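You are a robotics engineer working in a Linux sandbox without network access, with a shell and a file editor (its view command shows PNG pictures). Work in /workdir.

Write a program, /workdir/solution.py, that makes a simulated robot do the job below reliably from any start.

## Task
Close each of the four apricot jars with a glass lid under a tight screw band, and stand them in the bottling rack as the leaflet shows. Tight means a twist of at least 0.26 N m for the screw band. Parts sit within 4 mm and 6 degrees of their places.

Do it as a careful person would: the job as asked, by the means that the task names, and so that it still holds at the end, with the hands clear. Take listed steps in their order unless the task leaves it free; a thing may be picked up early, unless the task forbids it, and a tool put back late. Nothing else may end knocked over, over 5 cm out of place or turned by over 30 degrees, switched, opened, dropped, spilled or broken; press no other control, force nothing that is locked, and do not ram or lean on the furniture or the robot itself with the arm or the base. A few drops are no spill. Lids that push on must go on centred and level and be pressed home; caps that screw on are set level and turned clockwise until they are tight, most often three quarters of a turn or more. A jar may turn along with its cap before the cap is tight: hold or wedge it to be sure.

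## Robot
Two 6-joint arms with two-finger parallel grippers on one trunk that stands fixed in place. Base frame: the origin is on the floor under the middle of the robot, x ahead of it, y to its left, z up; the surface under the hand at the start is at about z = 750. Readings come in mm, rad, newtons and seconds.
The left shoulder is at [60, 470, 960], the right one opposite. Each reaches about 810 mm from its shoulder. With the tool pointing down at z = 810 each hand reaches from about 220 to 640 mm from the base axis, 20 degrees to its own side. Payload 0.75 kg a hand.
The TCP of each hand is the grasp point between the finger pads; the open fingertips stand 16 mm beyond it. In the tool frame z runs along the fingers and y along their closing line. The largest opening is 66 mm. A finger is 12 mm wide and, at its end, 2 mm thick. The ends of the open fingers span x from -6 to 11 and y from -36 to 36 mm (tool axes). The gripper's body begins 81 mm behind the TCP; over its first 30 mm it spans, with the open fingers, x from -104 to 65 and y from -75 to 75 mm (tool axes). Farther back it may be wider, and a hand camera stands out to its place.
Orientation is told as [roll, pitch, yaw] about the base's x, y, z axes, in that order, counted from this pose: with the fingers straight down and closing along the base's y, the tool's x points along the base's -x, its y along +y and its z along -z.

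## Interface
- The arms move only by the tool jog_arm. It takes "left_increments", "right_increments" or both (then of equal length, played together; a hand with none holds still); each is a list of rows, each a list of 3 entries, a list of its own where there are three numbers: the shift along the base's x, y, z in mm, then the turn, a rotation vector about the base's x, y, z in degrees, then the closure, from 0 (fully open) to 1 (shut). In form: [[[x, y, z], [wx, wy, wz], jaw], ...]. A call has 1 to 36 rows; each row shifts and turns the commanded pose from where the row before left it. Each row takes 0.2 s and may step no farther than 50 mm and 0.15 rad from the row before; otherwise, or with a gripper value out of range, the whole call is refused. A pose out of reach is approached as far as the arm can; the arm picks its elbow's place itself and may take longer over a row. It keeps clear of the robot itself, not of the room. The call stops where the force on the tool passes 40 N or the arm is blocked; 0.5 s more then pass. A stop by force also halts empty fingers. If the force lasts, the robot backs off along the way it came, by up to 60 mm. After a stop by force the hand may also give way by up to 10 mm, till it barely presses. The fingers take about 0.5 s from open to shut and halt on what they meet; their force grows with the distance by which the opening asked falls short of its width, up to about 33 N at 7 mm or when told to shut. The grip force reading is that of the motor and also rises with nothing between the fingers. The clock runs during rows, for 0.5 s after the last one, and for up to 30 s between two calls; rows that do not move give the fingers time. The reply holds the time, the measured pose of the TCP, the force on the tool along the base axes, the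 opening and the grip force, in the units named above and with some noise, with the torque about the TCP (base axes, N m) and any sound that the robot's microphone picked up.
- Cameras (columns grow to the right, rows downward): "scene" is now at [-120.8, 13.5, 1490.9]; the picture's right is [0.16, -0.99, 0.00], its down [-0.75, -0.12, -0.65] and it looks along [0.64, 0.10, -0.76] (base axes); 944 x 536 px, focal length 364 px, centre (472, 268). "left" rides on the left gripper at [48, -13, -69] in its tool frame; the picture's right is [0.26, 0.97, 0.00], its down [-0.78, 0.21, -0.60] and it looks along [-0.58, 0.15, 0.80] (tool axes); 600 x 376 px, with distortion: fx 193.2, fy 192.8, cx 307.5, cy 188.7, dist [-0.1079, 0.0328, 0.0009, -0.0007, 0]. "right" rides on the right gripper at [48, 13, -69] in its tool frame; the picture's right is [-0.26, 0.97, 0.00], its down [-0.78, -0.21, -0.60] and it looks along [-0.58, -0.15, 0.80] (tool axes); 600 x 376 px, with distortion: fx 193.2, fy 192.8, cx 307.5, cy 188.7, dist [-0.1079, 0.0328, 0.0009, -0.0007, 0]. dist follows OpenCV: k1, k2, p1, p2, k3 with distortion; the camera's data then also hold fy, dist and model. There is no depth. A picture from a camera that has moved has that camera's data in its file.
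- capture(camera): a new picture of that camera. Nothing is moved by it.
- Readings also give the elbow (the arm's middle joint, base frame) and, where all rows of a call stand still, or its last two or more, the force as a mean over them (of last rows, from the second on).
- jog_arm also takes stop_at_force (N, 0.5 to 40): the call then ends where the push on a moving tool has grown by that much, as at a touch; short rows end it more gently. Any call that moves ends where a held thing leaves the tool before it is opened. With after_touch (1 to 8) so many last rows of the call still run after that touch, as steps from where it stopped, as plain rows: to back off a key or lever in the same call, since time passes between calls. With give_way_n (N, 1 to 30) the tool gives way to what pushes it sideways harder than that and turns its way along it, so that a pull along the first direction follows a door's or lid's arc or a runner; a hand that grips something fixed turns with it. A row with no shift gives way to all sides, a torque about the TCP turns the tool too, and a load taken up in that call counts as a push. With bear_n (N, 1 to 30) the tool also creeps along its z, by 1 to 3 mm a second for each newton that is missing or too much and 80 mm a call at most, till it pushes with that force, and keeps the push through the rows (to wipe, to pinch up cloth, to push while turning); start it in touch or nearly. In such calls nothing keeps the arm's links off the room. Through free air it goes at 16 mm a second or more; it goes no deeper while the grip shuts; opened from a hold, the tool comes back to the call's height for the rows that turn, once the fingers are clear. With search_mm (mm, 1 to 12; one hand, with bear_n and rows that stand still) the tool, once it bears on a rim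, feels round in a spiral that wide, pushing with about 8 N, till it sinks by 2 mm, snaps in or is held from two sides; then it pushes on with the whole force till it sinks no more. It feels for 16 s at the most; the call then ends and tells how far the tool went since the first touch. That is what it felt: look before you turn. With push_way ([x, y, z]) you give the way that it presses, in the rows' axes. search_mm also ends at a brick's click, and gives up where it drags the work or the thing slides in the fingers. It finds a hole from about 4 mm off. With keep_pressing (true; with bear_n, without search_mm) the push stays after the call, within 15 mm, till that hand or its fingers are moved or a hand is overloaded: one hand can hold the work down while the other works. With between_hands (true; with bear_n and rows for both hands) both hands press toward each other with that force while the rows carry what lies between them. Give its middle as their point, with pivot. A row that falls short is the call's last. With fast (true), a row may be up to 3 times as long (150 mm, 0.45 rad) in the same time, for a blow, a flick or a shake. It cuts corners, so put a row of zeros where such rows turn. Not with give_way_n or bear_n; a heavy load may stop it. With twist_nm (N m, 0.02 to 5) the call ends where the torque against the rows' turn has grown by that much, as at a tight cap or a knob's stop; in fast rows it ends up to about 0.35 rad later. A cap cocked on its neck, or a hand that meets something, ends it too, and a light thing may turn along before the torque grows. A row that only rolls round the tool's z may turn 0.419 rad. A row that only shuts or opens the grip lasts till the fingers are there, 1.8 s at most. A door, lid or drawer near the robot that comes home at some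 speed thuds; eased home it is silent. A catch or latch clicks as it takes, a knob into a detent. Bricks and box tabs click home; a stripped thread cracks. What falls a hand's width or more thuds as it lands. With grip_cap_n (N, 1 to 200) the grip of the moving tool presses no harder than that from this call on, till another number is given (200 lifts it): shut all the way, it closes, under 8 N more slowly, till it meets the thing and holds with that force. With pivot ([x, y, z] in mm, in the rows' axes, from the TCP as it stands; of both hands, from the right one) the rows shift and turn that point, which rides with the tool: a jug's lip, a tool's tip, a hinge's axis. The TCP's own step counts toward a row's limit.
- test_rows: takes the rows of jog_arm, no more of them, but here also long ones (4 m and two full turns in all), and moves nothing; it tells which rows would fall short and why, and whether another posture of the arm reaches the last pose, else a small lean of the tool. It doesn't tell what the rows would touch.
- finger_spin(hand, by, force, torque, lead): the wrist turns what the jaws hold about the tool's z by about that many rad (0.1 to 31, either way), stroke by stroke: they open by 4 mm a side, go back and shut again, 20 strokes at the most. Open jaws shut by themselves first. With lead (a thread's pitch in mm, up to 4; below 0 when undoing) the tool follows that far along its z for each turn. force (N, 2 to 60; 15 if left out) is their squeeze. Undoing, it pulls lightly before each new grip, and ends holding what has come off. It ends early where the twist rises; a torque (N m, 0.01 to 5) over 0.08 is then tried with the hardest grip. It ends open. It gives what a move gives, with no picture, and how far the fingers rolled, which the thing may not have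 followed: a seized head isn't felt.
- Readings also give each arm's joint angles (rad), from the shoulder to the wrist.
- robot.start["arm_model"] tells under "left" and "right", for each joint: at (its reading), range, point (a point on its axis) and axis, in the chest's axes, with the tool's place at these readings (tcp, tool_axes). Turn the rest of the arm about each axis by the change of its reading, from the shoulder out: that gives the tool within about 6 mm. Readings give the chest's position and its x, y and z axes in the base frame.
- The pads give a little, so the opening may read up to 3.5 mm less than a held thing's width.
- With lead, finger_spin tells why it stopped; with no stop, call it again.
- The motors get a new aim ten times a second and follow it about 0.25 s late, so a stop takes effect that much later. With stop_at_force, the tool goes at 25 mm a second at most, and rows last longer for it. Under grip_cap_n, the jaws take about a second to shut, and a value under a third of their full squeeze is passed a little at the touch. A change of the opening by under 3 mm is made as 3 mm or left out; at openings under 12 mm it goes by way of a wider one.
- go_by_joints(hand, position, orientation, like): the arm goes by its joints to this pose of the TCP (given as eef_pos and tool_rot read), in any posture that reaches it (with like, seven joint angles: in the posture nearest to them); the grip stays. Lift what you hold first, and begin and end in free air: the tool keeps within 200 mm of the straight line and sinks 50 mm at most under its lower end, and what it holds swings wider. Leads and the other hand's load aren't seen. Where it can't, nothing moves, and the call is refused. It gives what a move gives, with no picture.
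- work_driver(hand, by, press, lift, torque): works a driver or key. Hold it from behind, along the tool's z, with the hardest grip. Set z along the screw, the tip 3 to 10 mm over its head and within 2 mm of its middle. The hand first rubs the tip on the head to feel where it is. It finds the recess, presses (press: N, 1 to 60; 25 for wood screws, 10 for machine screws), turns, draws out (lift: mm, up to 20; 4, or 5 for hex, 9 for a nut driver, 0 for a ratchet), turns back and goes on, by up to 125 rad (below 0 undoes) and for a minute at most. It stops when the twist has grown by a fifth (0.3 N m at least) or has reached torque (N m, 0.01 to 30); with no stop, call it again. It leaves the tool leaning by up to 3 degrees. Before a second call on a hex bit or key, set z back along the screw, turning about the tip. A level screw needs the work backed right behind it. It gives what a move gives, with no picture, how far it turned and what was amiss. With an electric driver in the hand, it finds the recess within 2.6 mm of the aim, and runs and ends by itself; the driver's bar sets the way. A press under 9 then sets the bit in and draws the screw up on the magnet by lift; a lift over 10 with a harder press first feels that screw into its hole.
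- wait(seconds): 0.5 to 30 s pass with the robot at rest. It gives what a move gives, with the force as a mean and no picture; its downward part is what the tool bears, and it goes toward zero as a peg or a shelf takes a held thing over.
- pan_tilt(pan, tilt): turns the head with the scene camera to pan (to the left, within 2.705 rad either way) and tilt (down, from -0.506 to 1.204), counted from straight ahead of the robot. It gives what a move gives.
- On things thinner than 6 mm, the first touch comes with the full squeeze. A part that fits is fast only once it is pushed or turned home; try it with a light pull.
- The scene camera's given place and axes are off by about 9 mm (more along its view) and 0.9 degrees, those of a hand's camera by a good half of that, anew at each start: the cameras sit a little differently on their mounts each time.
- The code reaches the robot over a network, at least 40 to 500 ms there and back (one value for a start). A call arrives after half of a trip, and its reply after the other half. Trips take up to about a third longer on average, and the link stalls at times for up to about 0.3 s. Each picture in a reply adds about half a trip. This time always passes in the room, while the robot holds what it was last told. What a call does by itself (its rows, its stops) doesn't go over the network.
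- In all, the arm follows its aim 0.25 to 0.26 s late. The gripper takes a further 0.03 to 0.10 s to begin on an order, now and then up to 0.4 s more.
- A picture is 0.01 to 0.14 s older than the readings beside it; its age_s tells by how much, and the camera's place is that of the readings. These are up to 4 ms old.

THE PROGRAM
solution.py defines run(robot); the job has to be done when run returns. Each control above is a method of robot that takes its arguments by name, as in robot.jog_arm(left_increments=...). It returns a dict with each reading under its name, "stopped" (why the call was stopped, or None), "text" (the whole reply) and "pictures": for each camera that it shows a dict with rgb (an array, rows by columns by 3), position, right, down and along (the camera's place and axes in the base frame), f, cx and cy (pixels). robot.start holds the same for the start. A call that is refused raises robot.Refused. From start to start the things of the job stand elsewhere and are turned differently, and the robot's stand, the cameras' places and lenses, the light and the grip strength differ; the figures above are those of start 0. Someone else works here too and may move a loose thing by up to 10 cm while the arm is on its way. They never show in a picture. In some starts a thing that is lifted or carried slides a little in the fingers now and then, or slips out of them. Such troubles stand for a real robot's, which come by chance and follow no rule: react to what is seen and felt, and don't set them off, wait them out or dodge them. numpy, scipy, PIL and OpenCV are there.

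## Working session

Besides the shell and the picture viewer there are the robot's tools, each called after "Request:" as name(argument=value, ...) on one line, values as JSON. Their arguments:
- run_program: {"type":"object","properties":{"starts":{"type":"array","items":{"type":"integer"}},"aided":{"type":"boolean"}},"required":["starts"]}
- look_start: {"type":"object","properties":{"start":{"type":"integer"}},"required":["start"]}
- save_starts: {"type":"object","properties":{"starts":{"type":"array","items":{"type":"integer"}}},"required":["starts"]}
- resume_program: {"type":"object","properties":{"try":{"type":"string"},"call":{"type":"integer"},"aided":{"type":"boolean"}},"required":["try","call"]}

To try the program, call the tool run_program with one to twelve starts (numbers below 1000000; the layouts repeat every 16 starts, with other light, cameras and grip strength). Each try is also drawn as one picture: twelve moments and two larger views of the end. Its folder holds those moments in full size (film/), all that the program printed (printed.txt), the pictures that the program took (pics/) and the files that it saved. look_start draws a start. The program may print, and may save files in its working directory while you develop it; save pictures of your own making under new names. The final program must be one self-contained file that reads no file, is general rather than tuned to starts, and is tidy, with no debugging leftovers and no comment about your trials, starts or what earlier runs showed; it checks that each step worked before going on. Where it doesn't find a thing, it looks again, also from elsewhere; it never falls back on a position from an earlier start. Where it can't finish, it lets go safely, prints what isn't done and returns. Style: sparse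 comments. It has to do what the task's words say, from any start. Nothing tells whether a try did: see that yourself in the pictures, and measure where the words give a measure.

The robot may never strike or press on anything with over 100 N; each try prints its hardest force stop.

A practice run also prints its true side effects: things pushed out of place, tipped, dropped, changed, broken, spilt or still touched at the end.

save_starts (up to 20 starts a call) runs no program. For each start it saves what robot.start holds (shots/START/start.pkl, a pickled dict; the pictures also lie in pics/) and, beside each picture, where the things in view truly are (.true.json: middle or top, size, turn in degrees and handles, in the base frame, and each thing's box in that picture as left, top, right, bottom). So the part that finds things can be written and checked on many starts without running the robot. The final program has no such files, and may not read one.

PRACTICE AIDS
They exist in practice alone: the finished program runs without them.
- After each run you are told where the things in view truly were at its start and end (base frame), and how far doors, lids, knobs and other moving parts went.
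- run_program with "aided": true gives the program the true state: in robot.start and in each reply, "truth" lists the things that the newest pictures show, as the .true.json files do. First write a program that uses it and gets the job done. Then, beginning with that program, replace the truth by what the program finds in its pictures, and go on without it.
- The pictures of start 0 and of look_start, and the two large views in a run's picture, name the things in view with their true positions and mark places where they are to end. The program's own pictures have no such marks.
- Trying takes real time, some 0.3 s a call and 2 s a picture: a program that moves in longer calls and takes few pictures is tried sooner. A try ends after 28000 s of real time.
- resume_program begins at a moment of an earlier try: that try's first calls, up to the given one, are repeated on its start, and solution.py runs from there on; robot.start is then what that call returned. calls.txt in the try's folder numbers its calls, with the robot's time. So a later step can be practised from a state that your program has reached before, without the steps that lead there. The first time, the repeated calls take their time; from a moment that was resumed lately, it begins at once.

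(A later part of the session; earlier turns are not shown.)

```bash
cd /workdir; cat src/parts.py; cat src/dev.py
```

```text
TABLE, BOARD = 750.0, 762.0
NEAR = 300
CONTENTS = [(25.8, -34), (25.8, 18), (20.7, 32.6)]
KNOB = [(15.2, 3.5), (15.9, 8.5)]
FLANGE = [(23.8, -4), (24.2, 1.2)]
SKIRT = [(28.3, -8.3), (28.7, 8.5)]


def jar_shape(eye):
    """The fruit's sides, and as much of the syrup's surface as shows through the jar's mouth."""
    body, lit = contour(CONTENTS, eye), circle(*CONTENTS[-1])
    if eye[2] - 42 > 0.5 * np.hypot(*eye[:2]):
        lit[lit[:, 2] @ eye > 0.12 * np.hypot(*eye[:2]), 0, 2] = 42
    return [("orange", body[body[:, 0, 2] < 24]), ("syrup", lit)]


def lid_shape(eye):
    return [("green", contour(KNOB, eye)), ("any", contour(FLANGE, eye))]


def band_shape(eye):
    brink = circle(28.2, 9)
    brink = brink[(brink[:, 2] @ eye > 28 + 0.2 * np.linalg.norm(eye)) & (25 < eye[2] < NEAR)]
    return [("gold", contour(SKIRT, eye)), ("any", brink)] + [("any", circle(17.9, 9))] * int(eye[2] > 25)


class Kind:
    """A sort of part: its size, its looks, and where the fingers take it (heights along its axis, from its middle)."""

    def __init__(self, name, radius, half, tone, profile, outline, hold, cover=None, cover_at=0):
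        self.name, self.radius, self.half, self.tone, self.profile = name, radius, half, tone, profile
        self.outline, self.cover, self.cover_at = outline, cover, cover_at
        self.top = 56 if cover else half
        self.contact, self.lowest, self.opening, self.widths = hold

    def shape(self, eye):
        if not self.cover:
            return self.outline(eye)
        body, lift = contour(self.profile, eye), np.outer([1, 0, 0], UP * self.cover_at)
        cover = [(tone, line + lift) for tone, line in self.cover.outline(eye - lift[0])]
        from_above = 0.75 * np.linalg.norm(eye) < eye[2] < NEAR
        return cover if from_above else cover[:2] + [("orange", body[body[:, 0, 2] < 17])]


LID = Kind("glass lid", 24.5, 10, "green", KNOB, lid_shape, (8.5, 3.7, 46, (28, 35.5)))
BAND = Kind("screw band", 28.5, 9, "gold", SKIRT, band_shape, (3, -4, 66, (51, 59)))
OPEN = Kind("open jar", 29, 42, "orange", CONTENTS, jar_shape, (34, 23, 66, (44, 60)))
LIDDED = Kind("jar with a lid", 29, 42, "orange", CONTENTS[:2], None, (34, 23, 66, (44, 60)), LID, 46)
BANDED = Kind("jar with a loose band", 29, 42, "orange", CONTENTS[:2], None, (12, 0, 66, (52, 60)), BAND, 46)
CLOSED = Kind("closed jar", 29, 42, "orange", CONTENTS[:2], None, (42, 31, 66, (51, 60)), BAND, 40)


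def axes_along(axis):
    swing = cross(UP, axis)
    return turn((unit(swing) if np.abs(swing).max() > 1e-6 else LEVEL[0]) * np.arccos(np.clip(axis[2], -1, 1)))


class Part:
    def __init__(self, kind, p, axis=UP, score=0.0):
        self.kind, self.p, self.axis, self.score = kind, np.asarray(p, float), np.asarray(axis, float), score

    @property
    def R(self):
        return axes_along(self.axis)

    @property
    def tilt(self):
        return np.degrees(np.arccos(np.clip(self.axis[2], -1, 1)))

    def cover(self):
        return Part(self.kind.cover, self.p + self.kind.cover_at * self.axis, self.axis)

    def pivoted(self, way, angle):
        """This part, turned about the line through the places where the fingers hold it."""
        axis = turn(way * angle) @ self.axis
        return Part(self.kind, self.p + self.kind.contact * (self.axis - axis), axis)

    def bounds(self):
        return [(self.kind.radius, -self.kind.half), (self.kind.radius, self.kind.top)]

    def carried_to(self, p, R):
        """This part, given in a frame, where that frame has this pose."""
        return Part(self.kind, p + R @ self.p, R @ self.axis)

    def hull(self, view, profile=None, grow=0):
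        """The part's silhouette in a picture, as a polygon."""
        rings = np.vstack([circle(r + grow, h + grow * np.sign(h - 5), 20)[:, 0] for r, h in profile or self.kind.profile])
        return cv2.convexHull(np.int32(view.pixels(rings @ self.R.T + self.p).clip(-2000, 2000) * 8))[:, 0]

    def hide(self, view, grow=3):
        profile = [(27, -40), (27, 21), (22, 35)] if self.kind is OPEN else self.bounds()
        cv2.fillConvexPoly(view.clear, self.hull(view, profile, grow), 0, shift=3)

    def likeness(self, view):
        """How well the part's colour fills its silhouette and ends there, from 0 to 1."""
        outer = self.hull(view, grow=10)
        low = np.maximum(outer.min(0) // 8, 0)
        window = tuple(slice(a, max(a, b)) for a, b in zip(low[::-1], outer.max(0)[::-1] // 8 + 1))
        tone, clear = view.tone(self.kind.tone)[window], view.clear[window]
        zones = np.zeros(clear.shape, np.uint8)
        if not zones.size:
            return 0.0
        layers = [(outer, 1), (self.hull(view, grow=2), 0), (self.hull(view, grow=-1.5), 2)]
        if self.kind is BAND:
            layers.append((self.hull(view, [(17.9, 9)]), 0))
        if self.kind.cover:
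            layers.append((self.hull(view, [(28.5, 22), (28.5, 55)]), 0))
        for polygon, zone in layers:
            cv2.fillConvexPoly(zones, polygon - 8 * low, zone, shift=3)
        inside, around = (tone[(zones == zone) & (clear > 0)] for zone in (2, 1))
        return float(inside.sum() / (len(inside) + 0.1 * (zones == 2).sum() + 1) - around.sum() / (len(around) + 1))

    def evidence(self, view):
        """How well colour and edges bear this part out, from 0 to 2."""
        if self.kind.cover and np.linalg.norm(view.p - self.p) < NEAR:
            return 0.8 * self.cover().evidence(view) + 0.4 * max(self.likeness(view), 0.2)
        offset, weight, _, seen = match(view, self.kind.shape, self.p, self.R, 2.2)
        score = self.likeness(view) + (weight * np.exp(-0.5 * offset ** 2)).sum() / (seen.sum() + 8)
        return score * ramp(self.cover().likeness(view), 0.1, 0.4) if self.kind.cover else score

    def fitted(self, view, freedom, blur):
        """A copy that lies on the picture's edges; blur is how many mm it may be off to begin with."""
        scale = view.focal[0] / np.linalg.norm(self.p - view.p)
        reaches = np.maximum(blur * scale * np.array([1.5, 1, 0.6, 0.3, 0.1, 0]), 2.2)
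        p, R = align(view, self.kind.shape, self.p, self.R, (self.p, self.R), freedom, reaches)[:2]
        part = Part(self.kind, p, R[:, 2])
        part.score = part.evidence(view)
        return part


def freedom(across, height, degrees):
    return np.diag(1 / np.array([across, across, height, *[np.radians(degrees) * LEVER] * 2, 0.1]) ** 2)


def point_under(view, pixel, z):
    """Where the ray of a pixel meets a level plane."""
    wanted = xy = (np.asarray(pixel) - view.middle) / view.focal
    for _ in range(12):
        xy = xy + wanted - (view.pixels(view.p + view.R @ np.r_[xy, 1]) - view.middle) / view.focal
    ray = view.R @ np.r_[xy, 1]
    return view.p + ray * (z - view.p[2]) / min(ray[2], -0.01)


def plan_grid(middle, half_x, half_y, step, z):
    x, y = np.meshgrid(np.arange(-half_x, half_x + 1, step), np.arange(-half_y, half_y + 1, step), indexing="ij")
    return np.stack([x + middle[0], y + middle[1], z + 0 * x], -1)


def find_rectangle(view, image, grid, half_x, half_y, yaws):
    """The place and turn of the rectangle in which a picture stands out most from what is around it."""
    step, best = grid[1, 0, 0] - grid[0, 0, 0], (-np.inf,)
    plan = view.at(image, view.pixels(grid))
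    span = step * int(np.hypot(half_x, half_y) / step + 6)
    for yaw in np.radians(yaws):
        local = plan_grid([0, 0], span, span, step, 0) @ turn(UP * yaw)
        depth = np.minimum(half_x - np.abs(local[..., 0]), half_y - np.abs(local[..., 1]))
        kernel = np.sign(depth) * (np.abs(depth) < 20)
        kernel = kernel / np.where(kernel > 0, (kernel > 0).sum(), (kernel < 0).sum())
        merit = cv2.filter2D(plan, -1, kernel, borderType=cv2.BORDER_REPLICATE)
        if merit.max() > best[0]:
            best = merit.max(), grid.reshape(-1, 3)[merit.argmax()], turn(UP * yaw)
    return best


def settle(view, thing, across, degrees, reaches):
    """Slides a fixture on its level till it lies on the picture's edges. Gives the share of them found."""
    stiffness = np.diag(1 / np.array([across, across, 0.01, 0.01, 0.01, np.radians(degrees) * LEVER]) ** 2)
    thing.p, thing.R, hits, seen, _ = align(view, thing.shape, thing.p, thing.R, (thing.p, thing.R), stiffness, reaches)
    return hits / (seen + 20)


def board_colour(view, board):
    spots = view.pixels(plan_grid([0, 0], 135, 350, 12, 0).reshape(-1, 3) @ board.R.T + board.p)
    colours = view.at(view.raw, spots)[0][view.at(view.clear, spots)[0] > 0]
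    return np.median(colours, 0) if len(colours) > 50 else view.white


def find_board(view):
    grid = plan_grid([550, 0], 350, 750, 5, BOARD)
    light, red, yellow = cv2.split(view.raw - np.median(view.at(view.raw, view.pixels(grid[20:-20, 50:-50])), (0, 1)))
    pale = ramp(red + yellow, 0, -0.25) * ramp(light, -0.4, 0)
    _, p, R = find_rectangle(view, pale, grid, 150, 370, np.arange(-30, 31, 2))
    board = Fixture(board_shape, p, R)
    view.balance(board_colour(view, board))
    return board, sight(view, [board], 9, 1, (6, 5, 4, 3, 2.5), 4)


def find_rack(view, board):
    grid = plan_grid(board.p, 200, 420, 4, BOARD + 12)
    _, p, R = find_rectangle(view, view.tone("metal"), grid, 88, 88, np.arange(-45, 45, 5))
    tries = [Fixture(rack_shape, [p[0] + dx, p[1] + dy, BOARD], R) for dx in (-8, 0, 8) for dy in (-6, 6)]
    shares = [settle(view, rack, 10, 5, (4, 3, 3, 2.5)) for rack in tries]
    return tries[np.argmax(shares)], max(shares)


def table_span(view, board):
    """How far the table reaches to the right and left of the board's middle; the floor is orange."""
    local = plan_grid([0, 0], 250, 900, 5, TABLE - BOARD)
    plan = cv2.GaussianBlur(view.at(view.tone("orange"), view.pixels(local @ board.R.T + board.p)), (0, 0), 3)
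    y = local[0, np.median(plan, 0) > 0.22, 1]
    return max(y[y < -400], default=-900), min(y[y > 400], default=900)


def keep_to_table(view, board, span):
    edge = np.linspace(0, 1, 40)[:, None]
    corners = np.array([[-400, span[0] + 5, -12], [400, span[0] + 5, -12], [400, span[1] - 5, -12], [-400, span[1] - 5, -12]])
    rim = np.vstack([a + edge * (b - a) for a, b in zip(corners, np.roll(corners, 1, 0))]) @ board.R.T + board.p
    rim = rim[(rim - view.p) @ view.R[:, 2] > 20]
    view.clear &= cv2.fillPoly(np.zeros_like(view.clear), [np.int32(view.pixels(rim).clip(-3000, 3000))], 1)


def find_cloth(view, grid):
    """Points on the surface of the big khaki heap, which is hidden from further search."""
    disc = cv2.getStructuringElement(cv2.MORPH_ELLIPSE, (23, 23))
    khaki = np.uint8(cv2.GaussianBlur(view.tone("khaki"), (0, 0), 1.5) > 0.4) & view.clear
    heap = cv2.morphologyEx(cv2.morphologyEx(khaki, cv2.MORPH_CLOSE, disc[8:15, 8:15]), cv2.MORPH_OPEN, disc)
    view.clear &= 1 - heap
    plan = view.at(heap, view.pixels(grid + UP * 10))
    depth = cv2.distanceTransform(plan, cv2.DIST_L2, 3) * (grid[1, 0, 0] - grid[0, 0, 0])
    points = grid * [1, 1, 0] + UP * (TABLE + np.minimum(20 + 1.2 * depth, 115))[..., None]
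    return points[::5, ::5][plan[::5, ::5] > 0]


def over_board(board, p):
    """How far inside the board's edge a point lies, and the way out."""
    local = (p - board.p) @ board.R
    depths = [150, 370] - np.abs(local[:2])
    nearest = depths.argmin()
    return depths[nearest], board.R[:, nearest] * np.sign(local[nearest])


def resting_poses(view, kind, pixel, board):
    """The ways in which a part that shows at this pixel may rest."""
    depth, out = over_board(board, point_under(view, pixel, BOARD + kind.half))
    ways = [(UP, z + kind.half) for z, possible in ((BOARD, depth > -10), (TABLE, depth < max(-5, 14 - kind.radius))) if possible]
    if kind in (LID, BAND) and -kind.radius - 8 < depth < 10:
        ways += [(turn(cross(UP, out) * a) @ UP, TABLE + 3 + kind.half + 14 * a) for a in (0.33, 0.6)]
    if kind in (OPEN, CLOSED):
        ways += [(turn(UP * a)[0], (BOARD if depth > 0 else TABLE) + kind.radius) for a in np.arange(12) * np.pi / 6]
    middle = np.mean(kind.profile, 0)[1] * (kind is not OPEN)
    return [Part(kind, point_under(view, pixel, z + middle * axis[2]) - middle * axis, axis) for axis, z in ways]


def best_fit(view, poses, blur):
    """The best of several guesses at a part's pose. Standing level is the likeliest."""
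    def fit(part):
        level = part.tilt < 0.5
        found = part.fitted(view, freedom(15, 0.05, 0.05) if level else freedom(15, 3, 8), blur)
        found.axis = UP if level else found.axis
        found.score -= 0 if level else 0.2
        return found

    poses = sorted(poses, key=lambda part: -part.likeness(view) - (part.tilt < 0.5))
    return max(map(fit, poses[:7]), key=lambda part: part.score)


def find_parts(view, kind, board, grid, most, least_score):
    """Finds parts of one kind over a stretch of the table, and hides them from further search."""
    step, found = grid[1, 0, 0] - grid[0, 0, 0], []
    pixels = view.pixels(grid + UP * kind.half)
    untried = np.ones(grid.shape[:2], np.float32)
    for _ in range(most + 4):
        plan = view.at(view.tone(kind.tone), pixels) * view.at(view.clear, pixels)
        width = kind.profile[0][0] / step
        merit = (cv2.GaussianBlur(plan, (0, 0), 0.8 * width) - 0.8 * cv2.GaussianBlur(plan, (0, 0), 2 * width)) * untried
        spot = np.unravel_index(merit.argmax(), merit.shape)
        if merit[spot] < 0.06 or len(found) >= most:
            break
        cv2.circle(untried, spot[::-1], int(25 / step), 0, -1)
        part = best_fit(view, resting_poses(view, kind, pixels[spot], board), 8)
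        if part.score > least_score:
            found.append(part)
            part.hide(view, 1)
    return found


import pickle, traceback
np.set_printoptions(suppress=True, precision=1, linewidth=220)
LOG = open('log.txt', 'w'); FITS = []; DEV = dict(truth=[], all=[], clock=0, n=0, job=None, B=None)
def say(*a): print('%4d' % DEV['clock'], '#%d' % DEV['n'], *a, file=LOG, flush=True)
class Spy:
    def __init__(s, robot): s.r = robot; s.start = robot.start; s.Refused = robot.Refused
    def __getattr__(s, name):
        def call(**k):
            try: o = getattr(s.r, name)(**k)
            except s.Refused as e: say('   refused', name, str(e)[:150]); raise
            DEV['n'] += 1; DEV['clock'] = o.get('clock', DEV['clock'])
            if o.get('truth'): DEV['truth'] = o['truth']
            x = [l[:160] for l in o.get('text', '').split('\n') if l and not l.startswith(('clock', 'left_', 'right_', 'chest', 'head', 'left joints', 'right joints'))]
            if name != 'capture' and (o.get('stopped') or any('sound' in l or 'hear' in l for l in x)): say('   reply', name, o.get('stopped'), x)
            return o
        return call
def truth_near(kind, p):
    job = DEV['job']; word = {'glass lid': 'lid', 'screw band': 'band'}.get(kind.name, 'jar')
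    l = [t for t in DEV['truth'] if t['name'].endswith(word)]
    if not l or DEV['B'] is None or not job.room: return ''
    b = job.room.board; P = [b.p + b.R @ (np.array(t['centre']) - DEV['B']) for t in l]; i = np.argmin([np.linalg.norm(x - p) for x in P])
    return '%s err %s T%d y%d' % (word, p - P[i], l[i]['tilt'], l[i]['yaw'])
def pdesc(p): return '%s %s T%.0f s%.2f %s' % (p.kind.name, p.p, p.tilt, p.score, truth_near(p.kind, p.p))
def wrap(cls, name, before=None, after=None):
    f = getattr(cls, name)
    def g(*a, **k):
        m = before(*a, **k) if before else None
        try: r = f(*a, **k)
        except Trouble as e:
            if not hasattr(e, 'told'): e.told = 1; say('!! TROUBLE in', name, e)
            raise
        if after: after(r, m, *a, **k)
        return r
    setattr(cls, name, g)
def keep(tag, arm, part):
    v = DEV['view']; FITS.append(dict(tag=tag, n=DEV['n'], side=arm.side, pic=DEV['pic'], p=v.p, R=v.R, white=v.white, clear=np.packbits(v.clear), kind=part.kind.name, pp=part.p, axis=part.axis, truth=DEV['truth'], tool=(arm.p, arm.R), width=arm.width, board=(DEV['job'].room.board.p, DEV['job'].room.board.R)))
def on_view(r, m, arm, picture): DEV['view'] = r; DEV['pic'] = picture; DEV['clear0'] = r.clear.copy()
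wrap(Arm, 'view_of', after=on_view)
wrap(Job, 'inspect', after=lambda r, m, j, arm, part: (say('  inspect', arm.side[0], pdesc(part), 'change %.1f' % r), keep('inspect', arm, part)))
wrap(Job, 'measure_hold', after=lambda r, m, j, arm, view: (say('  hold', arm.side[0], 'w%.1f' % arm.width, j.held[arm].p, np.degrees(j.held[arm].axis[:2]), pdesc(r)), keep('hold', arm, r)))
wrap(Job, 'check_cover', after=lambda r, m, j, arm: (say('  cover', arm.side[0], 'off', r.p - j.jar.p, pdesc(r), '|', truth_near(OPEN, j.jar.p)), keep('cover', arm, r)))
wrap(Job, 'survey', after=lambda r, m, j: say('survey', ' '.join('%s(%d,%d%s)%.1f' % (p.kind.name.split()[-1][0] if not p.kind.cover else 'J', *p.p[:2], ',T%d' % p.tilt if p.tilt > 1 else '', p.score) for p in j.room.parts)))
wrap(Job, 'pick', before=lambda j, part, *a: say('pick', pdesc(part)))
wrap(Job, 'lower', after=lambda r, m, j, arm, place, *a: say('  lowered', arm.side[0], 'miss', j.held[arm].carried_to(arm.p, arm.R).p - place, 'lean %.0f' % np.degrees(np.arccos(-arm.R[2, 2]))))
wrap(Job, 'let_go', before=lambda j, arm, *a: j.held[arm] and j.held[arm].carried_to(arm.p, arm.R), after=lambda r, m, j, arm, *a: None)
wrap(Arm, 'grip', after=lambda r, m, arm, o: o == 0 and say('  grip', arm.side[0], r, arm.p))
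wrap(Arm, 'roll', before=lambda arm, d, **k: arm.q[5], after=lambda r, m, arm, d, **k: d < 0 and say('  roll %.0f' % np.degrees(arm.q[5] - m), arm.p, 'Tz', arm.reply[arm.side + '_wrist_torque'][2], 'Fz', arm.reply[arm.side + '_wrist_force'][2], truth_near(BAND, DEV['job'].jar.p + 40 * UP), truth_near(OPEN, DEV['job'].jar.p)))
wrap(Job, 'prepare', after=lambda r, m, j: say('prepared', [a.trim for a in j.arms], j.room.board.p - DEV['B'] if DEV['B'] is not None else j.room.board.p))
for _n in ('fetch_jar', 'put_on', 'tighten', 'rack_jar', 'travel', 'step', 'choose', 'put_down'): wrap(Job, _n)
def checkpoint(j):
    r = j.room; f = lambda p: p and (p.kind.name, p.p.tolist(), p.axis.tolist())
    print(repr(dict(n=DEV['n'], trim=[a.trim.tolist() for a in j.arms], aim=[a.aim.tolist() for a in j.arms], white=[a.white.tolist() for a in j.arms], mount=[[m.tolist() for m in a.mount] for a in j.arms], eye=[e.tolist() for e in j.eye], span=[float(x) for x in r.span],
        fx=[(x.p.tolist(), x.R.tolist()) for x in (r.board, r.rack)], jar=f(j.jar), racked=sorted(j.racked), B=None if DEV['B'] is None else DEV['B'].tolist())), file=open('states.txt', 'a'))
wrap(Job, 'step', before=checkpoint)
def restore(j):
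    S = STATE; K = {k.name: k for k in (OPEN, LIDDED, BANDED, CLOSED)}; f = lambda x: x and Part(K[x[0]], x[1], x[2]); A = np.array
    for i, a in enumerate(j.arms): a.trim, a.white, a.mount = A(S['trim'][i]), A(S['white'][i]), tuple(map(A, S['mount'][i])); a.read(a.reply); a.aim = np.array(S['aim'][i]) if 'aim' in S else a.q + a.lead(a.q, 0); a.jaw = 1 - a.width / 66 if a.width < 63 else 0.0
    j.eye = tuple(map(A, S['eye'])); j.room = Room(*[Fixture(s, x[0], A(x[1])) for s, x in zip((board_shape, rack_shape), S['fx'])]); j.room.span = S['span']
    j.jar = f(S['jar']); j.racked = set(S['racked']); DEV['B'] = S['B'] and A(S['B'])
    j.room.parts = [*j.in_rack(), *filter(None, [j.jar])]
_run = run
def run(robot):
    b = [t for t in robot.start.get('truth', []) if 'board' in t['name']]
    if b: DEV['B'] = np.array(b[0]['centre']) + [0, 0, 6.]
    wrap(Job, '__init__', after=lambda r, m, j, *a: DEV.update(job=j))
    spy = Spy(robot)
    if 'STATE' in globals():
        Job.prepare = restore; DEV['n'] = STATE['n']
        spy.start = dict(robot.start, pictures={s: spy.capture(camera=s)['pictures'][s] for s in ('left', 'right')})
    try: _run(spy)
    except Exception as e: say(repr(e), [(f.name, f.lineno) for f in traceback.extract_tb(e.__traceback__) if f.name != 'g']); print('FAILED', repr(e))
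    finally: pickle.dump(FITS, open('fits.pkl', 'wb')); pickle.dump(MOVES, open('moves.pkl', 'wb')); say('end')
wrap(Arm, 'line', after=lambda r, m, arm, p, *a: r is None and say('  NO LINE', arm.side, arm.p, p, np.degrees(arm.q)))
VERBOSE = False
def _mv(r, m, arm, p, R=None, *a, **k):
    if VERBOSE: say('    move', arm.side[0], 'from', m, 'to', np.asarray(p), 'miss', arm.p - p, 'ang %.1f' % (0 if R is None else np.degrees(np.linalg.norm(turn_of(arm.R @ R.T)))), 'q', np.degrees(arm.q), 'F', arm.reply[arm.side + '_wrist_force'], r)
wrap(Arm, 'move', before=lambda arm, *a, **k: arm.p, after=_mv)
wrap(Arm, 'swing', after=lambda r, m, arm, goal, *a: VERBOSE and say('    swing', arm.side[0], arm.p, 'miss', arm.p - arm.pose(goal)[0], 'q', np.degrees(arm.q), r))
wrap(Job, 'hands_off', before=lambda j: say('hands off'))
MOVES = []
def _rd(r, m, arm, reply):
    if hasattr(arm, 'aim'): MOVES.append(dict(side=arm.side, t=reply['clock'], n=DEV['n'], aim=arm.aim.copy(), q=arm.q.copy(), raw=np.array(reply[arm.side + '_joint angles'])[JOINTS], load=arm.load, w=arm.width, stopped=bool(reply.get('stopped')), F=reply[arm.side + '_wrist_force'], T=reply[arm.side + '_wrist_torque'], tag=DEV.get('tag')))
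wrap(Arm, 'read', after=_rd)
```

```bash
cd /workdir; cat src/vision.py; cat src/calib.py; cat /tmp/ex.py; cat /tmp/vb.py; ls runs | tail -12
```

```text
LEVER = 200.0


def twisted(p, R, twist):
    """A pose shifted by twist[:3] and turned in place by twist[3:] / LEVER."""
    return p + twist[:3], turn(twist[3:] / LEVER) @ R


def twist_between(p0, R0, p1, R1):
    return np.r_[p1 - p0, LEVER * turn_of(R1 @ R0.T)]


def ramp(x, low, high):
    return np.clip((x - low) / (high - low), 0, 1)


TONES = {
    "board": lambda light, red, yellow: ramp(red + yellow, 0.33, -0.02),
    "bright": lambda light, red, yellow: ramp(light - 1.5 * (red + yellow), -0.7, 0.1),
    "metal": lambda light, red, yellow: ramp(0.4 * red + yellow, 0.01, -0.11),
    "rim": lambda light, red, yellow: 3 * light,
    "orange": lambda light, red, yellow: ramp(red + 0.3 * yellow, 0.2, 0.48) * ramp(red - 0.4 * yellow, -0.08, 0),
    "syrup": lambda light, red, yellow: 0.7 * (light + red + yellow),
    "gold": lambda light, red, yellow: ramp(yellow - 1.6 * red, -0.05, 0.15) * ramp(yellow, 0.15, 0.5),
    "green": lambda light, red, yellow: ramp(red, -0.02, -0.18) * ramp(yellow, 0.22, 0.1),
    "khaki": lambda light, red, yellow: ramp(yellow - 1.6 * red, 0.05, 0.15) * ramp(yellow, 0.5, 0.35),
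    "any": lambda light, red, yellow: np.dstack([1.5 * light, 4 * red, 2.5 * yellow]),
}


class View:
    """A picture with its camera. Colours are log ratios, counted from the colour of the board."""

    def __init__(self, picture):
        self.rgb = np.asarray(picture["rgb"])
        self.p = np.array(picture["position"], float)
        self.R = Rotation.from_matrix(np.array([picture["right"], picture["down"], picture["along"]]).T).as_matrix()
        self.focal = np.array([picture["f"], picture.get("fy", picture["f"])])
        self.middle = np.array([picture["cx"], picture["cy"]])
        self.lens = picture.get("dist", [0] * 5)
        r, g, b = cv2.split(np.log(cv2.GaussianBlur(self.rgb.astype(np.float32), (0, 0), 0.7) + 4))
        self.raw = np.dstack([g, r - g, g - b])
        self.clear = np.ones(g.shape, np.uint8)
        self.balance(np.array([5, 0.04, 0.12]))

    def balance(self, white):
        self.white, self.tones = white, {}

    def tone(self, name):
        if name not in self.tones:
            self.tones[name] = TONES[name](*cv2.split(self.raw - np.float32(self.white))).astype(np.float32)
        return self.tones[name]

    def pixels(self, points):
        local = (points - self.p) @ self.R
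        xy = local[..., :2] / np.maximum(local[..., 2:], 1e-3)
        xy = xy * np.minimum(1, 4 / (np.linalg.norm(xy, axis=-1, keepdims=True) + 1e-9))
        x, y, rr = xy[..., 0], xy[..., 1], (xy ** 2).sum(-1)
        k1, k2, p1, p2, k3 = self.lens
        gain = 1 + rr * (k1 + rr * (k2 + rr * k3))
        return self.middle + self.focal * np.stack([x * gain + 2 * p1 * x * y + p2 * (rr + 2 * x * x),
                                                    y * gain + 2 * p2 * x * y + p1 * (rr + 2 * y * y)], -1)

    def at(self, image, pixels):
        grid = np.clip(pixels, -9, 9999).astype(np.float32)
        return cv2.remap(image, grid if grid.ndim == 3 else grid[None], None, cv2.INTER_LINEAR)

    def edges(self, outline, tone, reach):
        """For outline points (point, tangent, outward): pixels to the edge, its strength, and pixels per mm."""
        points, along, outward = outline.transpose(1, 0, 2)
        spot = self.pixels(points)
        slope = np.stack([self.pixels(points + 0.1 * e) - spot for e in np.eye(3)], -1) * 10
        tangent = unit(np.einsum("nij,nj->ni", slope, along))
        normal = tangent[:, ::-1] * [1, -1]
        gain = np.einsum("ni,nij->nj", normal, slope)
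        side = np.where((gain * outward).sum(1) < 0, -1, 1)[:, None]
        normal, gain = normal * side, gain * side
        steps = np.arange(-int(2 * reach) - 4, int(2 * reach) + 5) / 2
        line = spot[:, None] + steps[:, None] * normal[:, None]
        profile = sum(self.at(self.tone(tone), line + s * tangent[:, None]) for s in (-1.5, 0, 1.5)) / 3
        inner, centre, outer = profile[:, :-6], profile[:, 3:-3], profile[:, 6:]
        if tone == "any":
            strength = np.linalg.norm(inner - outer, axis=2)
        elif tone == "rim":
            strength = 2 * centre - inner - outer - 0.5 * np.abs(inner - outer)
        else:
            strength = inner - outer
        steps, rows = steps[3:-3], np.arange(len(spot))
        usable = self.at(self.clear, line)
        usable = (usable[:, :-6] & usable[:, 6:]) > 0
        merit = np.minimum(strength, 0.4 + 0.2 * strength) * np.exp(-0.5 * (steps / reach) ** 2) * usable
        best = merit[:, 1:-1].argmax(1) + 1
        for _ in range(2):
            best = np.clip(best + np.sign(strength[rows, best + 1] - strength[rows, best - 1]).astype(int)
                           * (np.maximum(strength[rows, best + 1], strength[rows, best - 1]) > strength[rows, best]),
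                           1, len(steps) - 2)
        before, peak, after = (strength[rows, best + k] for k in (-1, 0, 1))
        offset = steps[best] + 0.25 * np.clip((after - before) / (2 * peak - before - after + 1e-6), -1, 1)
        seen = usable[:, len(steps) // 2]
        found = ramp(peak, 0.08, 0.3) * seen * usable[rows, best] * (peak >= np.maximum(before, after))
        return offset, found, gain, seen


def circle(radius, height, count=32, middle=(0, 0)):
    angle = (np.arange(count) + 0.5) * 2 * np.pi / count
    out = np.stack([np.cos(angle), np.sin(angle), 0 * angle], 1)
    return np.stack([radius * out + [*middle, height], cross(UP, out), out], 1)


def stroke(a, b, outward, count):
    a, b = np.asarray(a, float), np.asarray(b, float)
    points = a + (np.arange(count)[:, None] + 0.5) / count * (b - a)
    return np.stack(np.broadcast_arrays(points, unit(b - a), np.asarray(outward, float)), 1)


def slab(half_x, half_y, top, eye, spacing):
    """The top edges of a flat box: those whose side face shows from eye, and the others."""
    parts = [np.zeros((0, 3, 3))], [np.zeros((0, 3, 3))]
    for out, half, length in (([1, 0, 0], half_x, half_y), ([-1, 0, 0], half_x, half_y),
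                              ([0, 1, 0], half_y, half_x), ([0, -1, 0], half_y, half_x)):
        out = np.array(out, float)
        middle, along = half * out + UP * top, cross(UP, out) * length
        parts[int(eye @ out < half)].append(stroke(middle - along, middle + along, out, int(2 * length / spacing)))
    return np.vstack(parts[0]), np.vstack(parts[1])


def contour(profile, eye, count=36):
    """The outline of a convex round body with this (radius, height) profile, as seen from eye."""
    profile = np.array([(0, profile[0][1]), *profile, (0, profile[-1][1])], float)
    normals = unit(np.diff(profile, axis=0)[:, ::-1] * [1, -1])
    out = circle(1, 0, count)[:, 2]
    facing = [nr * (out @ eye - r) + nh * (eye[2] - h) > 0 for (r, h), (nr, nh) in zip(profile, normals)]
    parts = []
    for i in range(1, len(normals)):
        (r, h), (nr, nh) = profile[i], normals[i]
        ring = circle(r, h, count)
        ring[:, 2] = ring[:, 0] - UP * profile[:, 1].mean()
        parts.append(ring[facing[i - 1] != facing[i]])
        grazing = (r - nh * (eye[2] - h) / nr) / (np.hypot(*eye[:2]) + 1e-9) if nr > 0.01 else 2
        for side in (-1, 1) if abs(grazing) < 1 else ():
            angle = np.arctan2(eye[1], eye[0]) + side * np.arccos(grazing)
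            way, (r1, h1) = np.array([np.cos(angle), np.sin(angle), 0]), profile[i + 1]
            parts.append(stroke(r * way + h * UP, r1 * way + h1 * UP, nr * way + nh * UP, int((h1 - h) / 6) + 1))
    return np.vstack(parts)


def board_shape(eye):
    return list(zip(("bright", "board"), slab(150, 370, 0, eye, 8)))


def rack_shape(eye):
    return [("metal", np.vstack(slab(88, 88, 3.8, eye, 8))),
            ("rim", np.vstack([circle(33.7, 31.5, 28, cup) for cup in CUPS]))]


CUPS = [(x, y) for x in (45, -45) for y in (-45, 45)]


def match(view, shape, p, R, reach):
    """Edges near a body's outline: their offsets, weights, pixels per twist of the body, and which are in view."""
    found = []
    for tone, outline in shape((view.p - p) @ R):
        if len(outline):
            outline = outline @ R.T
            lever = outline[:, 0].copy()
            outline[:, 0] += p
            offset, weight, gain, seen = view.edges(outline, tone, reach)
            found.append((offset, weight, np.hstack([gain, cross(lever, gain) / LEVER]), seen))
    return [np.concatenate(part) for part in zip(*found)]


def align(view, shape, p, R, expected, stiffness, reaches):
    """Moves a body till its outline lies on the picture's edges; stiffness ties it to the expected pose."""
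    for reach in reaches:
        offset, weight, gain, seen = match(view, shape, p, R, reach)
        pull, step = twist_between(p, R, *expected), np.zeros(6)
        for scale in (reach / 2, reach / 3, reach / 4):
            w = weight / (1 + ((offset - gain @ step) / scale) ** 2) / max(1, scale) ** 2
            firmness = (gain.T * w) @ gain + stiffness
            step = np.linalg.solve(firmness, (gain.T * w) @ offset + stiffness @ pull)
        p, R = twisted(p, R, step)
    hits = (weight * np.exp(-0.5 * (offset - gain @ step) ** 2)).sum()
    return p, R, hits, seen.sum(), firmness


LEVEL = np.eye(3)
FLAT = [0, 1, 5]
CHANCE = np.random.default_rng(0)


def carried(lever):
    """Turns a twist about one point into the same twist about a point this far from it."""
    matrix = np.eye(6)
    matrix[:3, 3:] = cross(np.eye(3), lever).T / LEVER
    return matrix


def spring(shift, degrees):
    return np.diag(1 / np.r_[np.ones(3) * shift, np.ones(3) * np.radians(degrees) * LEVER] ** 2)


class Fixture:
    def __init__(self, shape, p, R):
        self.shape, self.p, self.R = shape, np.asarray(p, float), R


def sight(view, fixtures, shift, degrees, reaches, tries=1):
    """Corrects the pose of a view's camera by the outlines of known things. Gives the share of them found."""
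    outlines = []
    for thing in fixtures:
        for tone, outline in thing.shape((view.p - thing.p) @ thing.R):
            outline = outline @ thing.R.T
            outline[:, 0] += thing.p - view.p
            spot = view.pixels(outline[:, 0] + view.p)
            outlines.append((tone, outline[(np.abs(spot - view.middle) < view.middle + 60).all(1)]))
    if sum(len(outline) for _, outline in outlines) < 10:
        return 0
    stiffness, best = spring(shift, degrees), None
    for attempt in range(tries):
        start = twisted(view.p, LEVEL, CHANCE.normal(size=6) / np.sqrt(np.diag(stiffness)) * (attempt > 0))
        p, R, hits, seen, _ = align(view, lambda eye: outlines, *start, (view.p, LEVEL), stiffness, reaches)
        moved = twist_between(view.p, LEVEL, p, R)
        merit = hits - 0.5 * moved @ stiffness @ moved
        if best is None or merit > best[0]:
            best = merit, p, R, hits / (seen + 5)
    _, p, R, share = best
    view.p, view.R = view.p - (p - view.p) @ R, R.T @ view.R
    return share


TRIM_SPREAD = np.array([4, 2, 2, 8, 8, 8, 7, 5, 7, 2, 2, 2.0])


def adjust(arms, views, fixtures):
    """One least-squares step for the arms' trims, the fixtures' places and the views' camera poses."""
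    first = 12 * len(arms) + 3 * len(fixtures)
    size = first + 6 * len(views)
    terms = []

    def term(columns, matrix, wanted, weight, scale, whole=False):
        terms.append((np.concatenate(columns), matrix, wanted, weight, scale, whole))

    for i, arm in enumerate(arms):
        term([12 * i + np.arange(12)], np.diag(1 / TRIM_SPREAD), -arm.trim / TRIM_SPREAD, 1, 99)
    for k, view in enumerate(views):
        own, i = first + 6 * k + np.arange(6), arms.index(view.arm)
        p, R, sway = view.arm.camera(view.q)
        term([own, 12 * i + np.arange(12)], np.hstack([np.eye(6), -sway]) / 0.6,
             twist_between(view.p, view.R, p, R) / 0.6, 1, 5, True)
        for j, thing in enumerate(fixtures):
            offset, weight, gain, _ = match(view, thing.shape, thing.p, thing.R, 2.5)
            term([own, 12 * len(arms) + 3 * j + np.arange(3)],
                 np.hstack([-gain @ carried(thing.p - view.p), gain[:, FLAT]]), offset, weight, 0.8)
    step = np.zeros(size)
    for attempt in range(8):
        firmness, push = 1e-4 * np.eye(size), np.zeros(size)
        for columns, matrix, wanted, weight, scale, whole in terms:
            miss = (wanted - matrix @ step[columns]) ** 2
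            w = weight / (1 + (miss.sum() if whole else miss) / scale ** 2)
            firmness[np.ix_(columns, columns)] += (matrix.T * w) @ matrix
            push[columns] += (matrix.T * w) @ wanted
        step = np.linalg.solve(firmness, push)
    for i, arm in enumerate(arms):
        arm.trim = arm.trim + step[12 * i:12 * i + 12]
    for j, thing in enumerate(fixtures):
        twist = np.zeros(6)
        twist[FLAT] = step[12 * len(arms) + 3 * j:][:3]
        thing.p, thing.R = twisted(thing.p, thing.R, twist)
    for k, view in enumerate(views):
        view.p, view.R = twisted(view.p, view.R, step[first + 6 * k:][:6])


def calibrate(arms, views, fixtures):
    """Finds each arm's joint offsets and camera mount from views of the board and the rack."""
    for shift, degrees, reaches, tries in ((12, 3, (24, 16, 12, 8, 6, 4, 3, 2.5), 10), (4, 1, (10, 8, 6, 4, 3, 2.5), 4),
                                           (1.5, 0.4, (5, 4, 3, 2.5), 1), (1, 0.3, (3, 2.5), 1)):
        shares = []
        for arm in arms:
            arm.white = np.median([board_colour(view, fixtures[0]) for view in views if view.arm is arm], 0)
        for view in views:
            view.arm.locate(view)
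            view.balance(np.r_[board_colour(view, fixtures[0])[0], view.arm.white[1:]])
            shares.append(sight(view, fixtures, shift, degrees, reaches, tries))
        for _ in range(3):
            adjust(arms, views, fixtures)
    return shares
def work(j):
    for a in j.arms: j.park(a)
    np.set_printoptions(precision=0)
    arm=j.arms[1]; p=np.array([560,0,900.]); R=arm.facing(p,35)
    arm.swing(arm.posture(p+40*UP,R)); arm.move(p+30*UP,R,rest=3)
    rad=unit((p-arm.chain.shoulder)*[1,1,0])
    for d,n in ((-3*UP,14),(-1.5*rad,8),(1.5*rad,10)):
        for k in range(n):
            c,Rc=arm.chain.pose(arm.aim); arm.aim=arm.chain.solve(c+d,Rc,arm.aim)[0]
            raw0=np.array(arm.reply['right_joint angles'])[JOINTS]
            arm.jog([[d.tolist(),[0,0,0],0]]+[[[0,0,0],[0,0,0],0]]*2); raw=np.array(arm.reply['right_joint angles'])[JOINTS]
            m=arm.p-c-d
            say('M','%5.1f %5.1f'%(m@rad,m[2]),'dq',(raw-raw0)[[1,2,4]]*1000,'e',(arm.aim-raw)[[1,2,4]]*1000,np.degrees(raw[[1,2,4]]),[l for l in arm.reply['text'].split('\n') if not l.startswith(('clock','left','right','chest','head'))])
        say('')
Job.work=work
VERBOSE = True
032_start50
032_start51
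033_start50
034_start50
035_start49
035_start51
035_start52
036_start52
037_start52
038_start52
039_start52
040_start52
```

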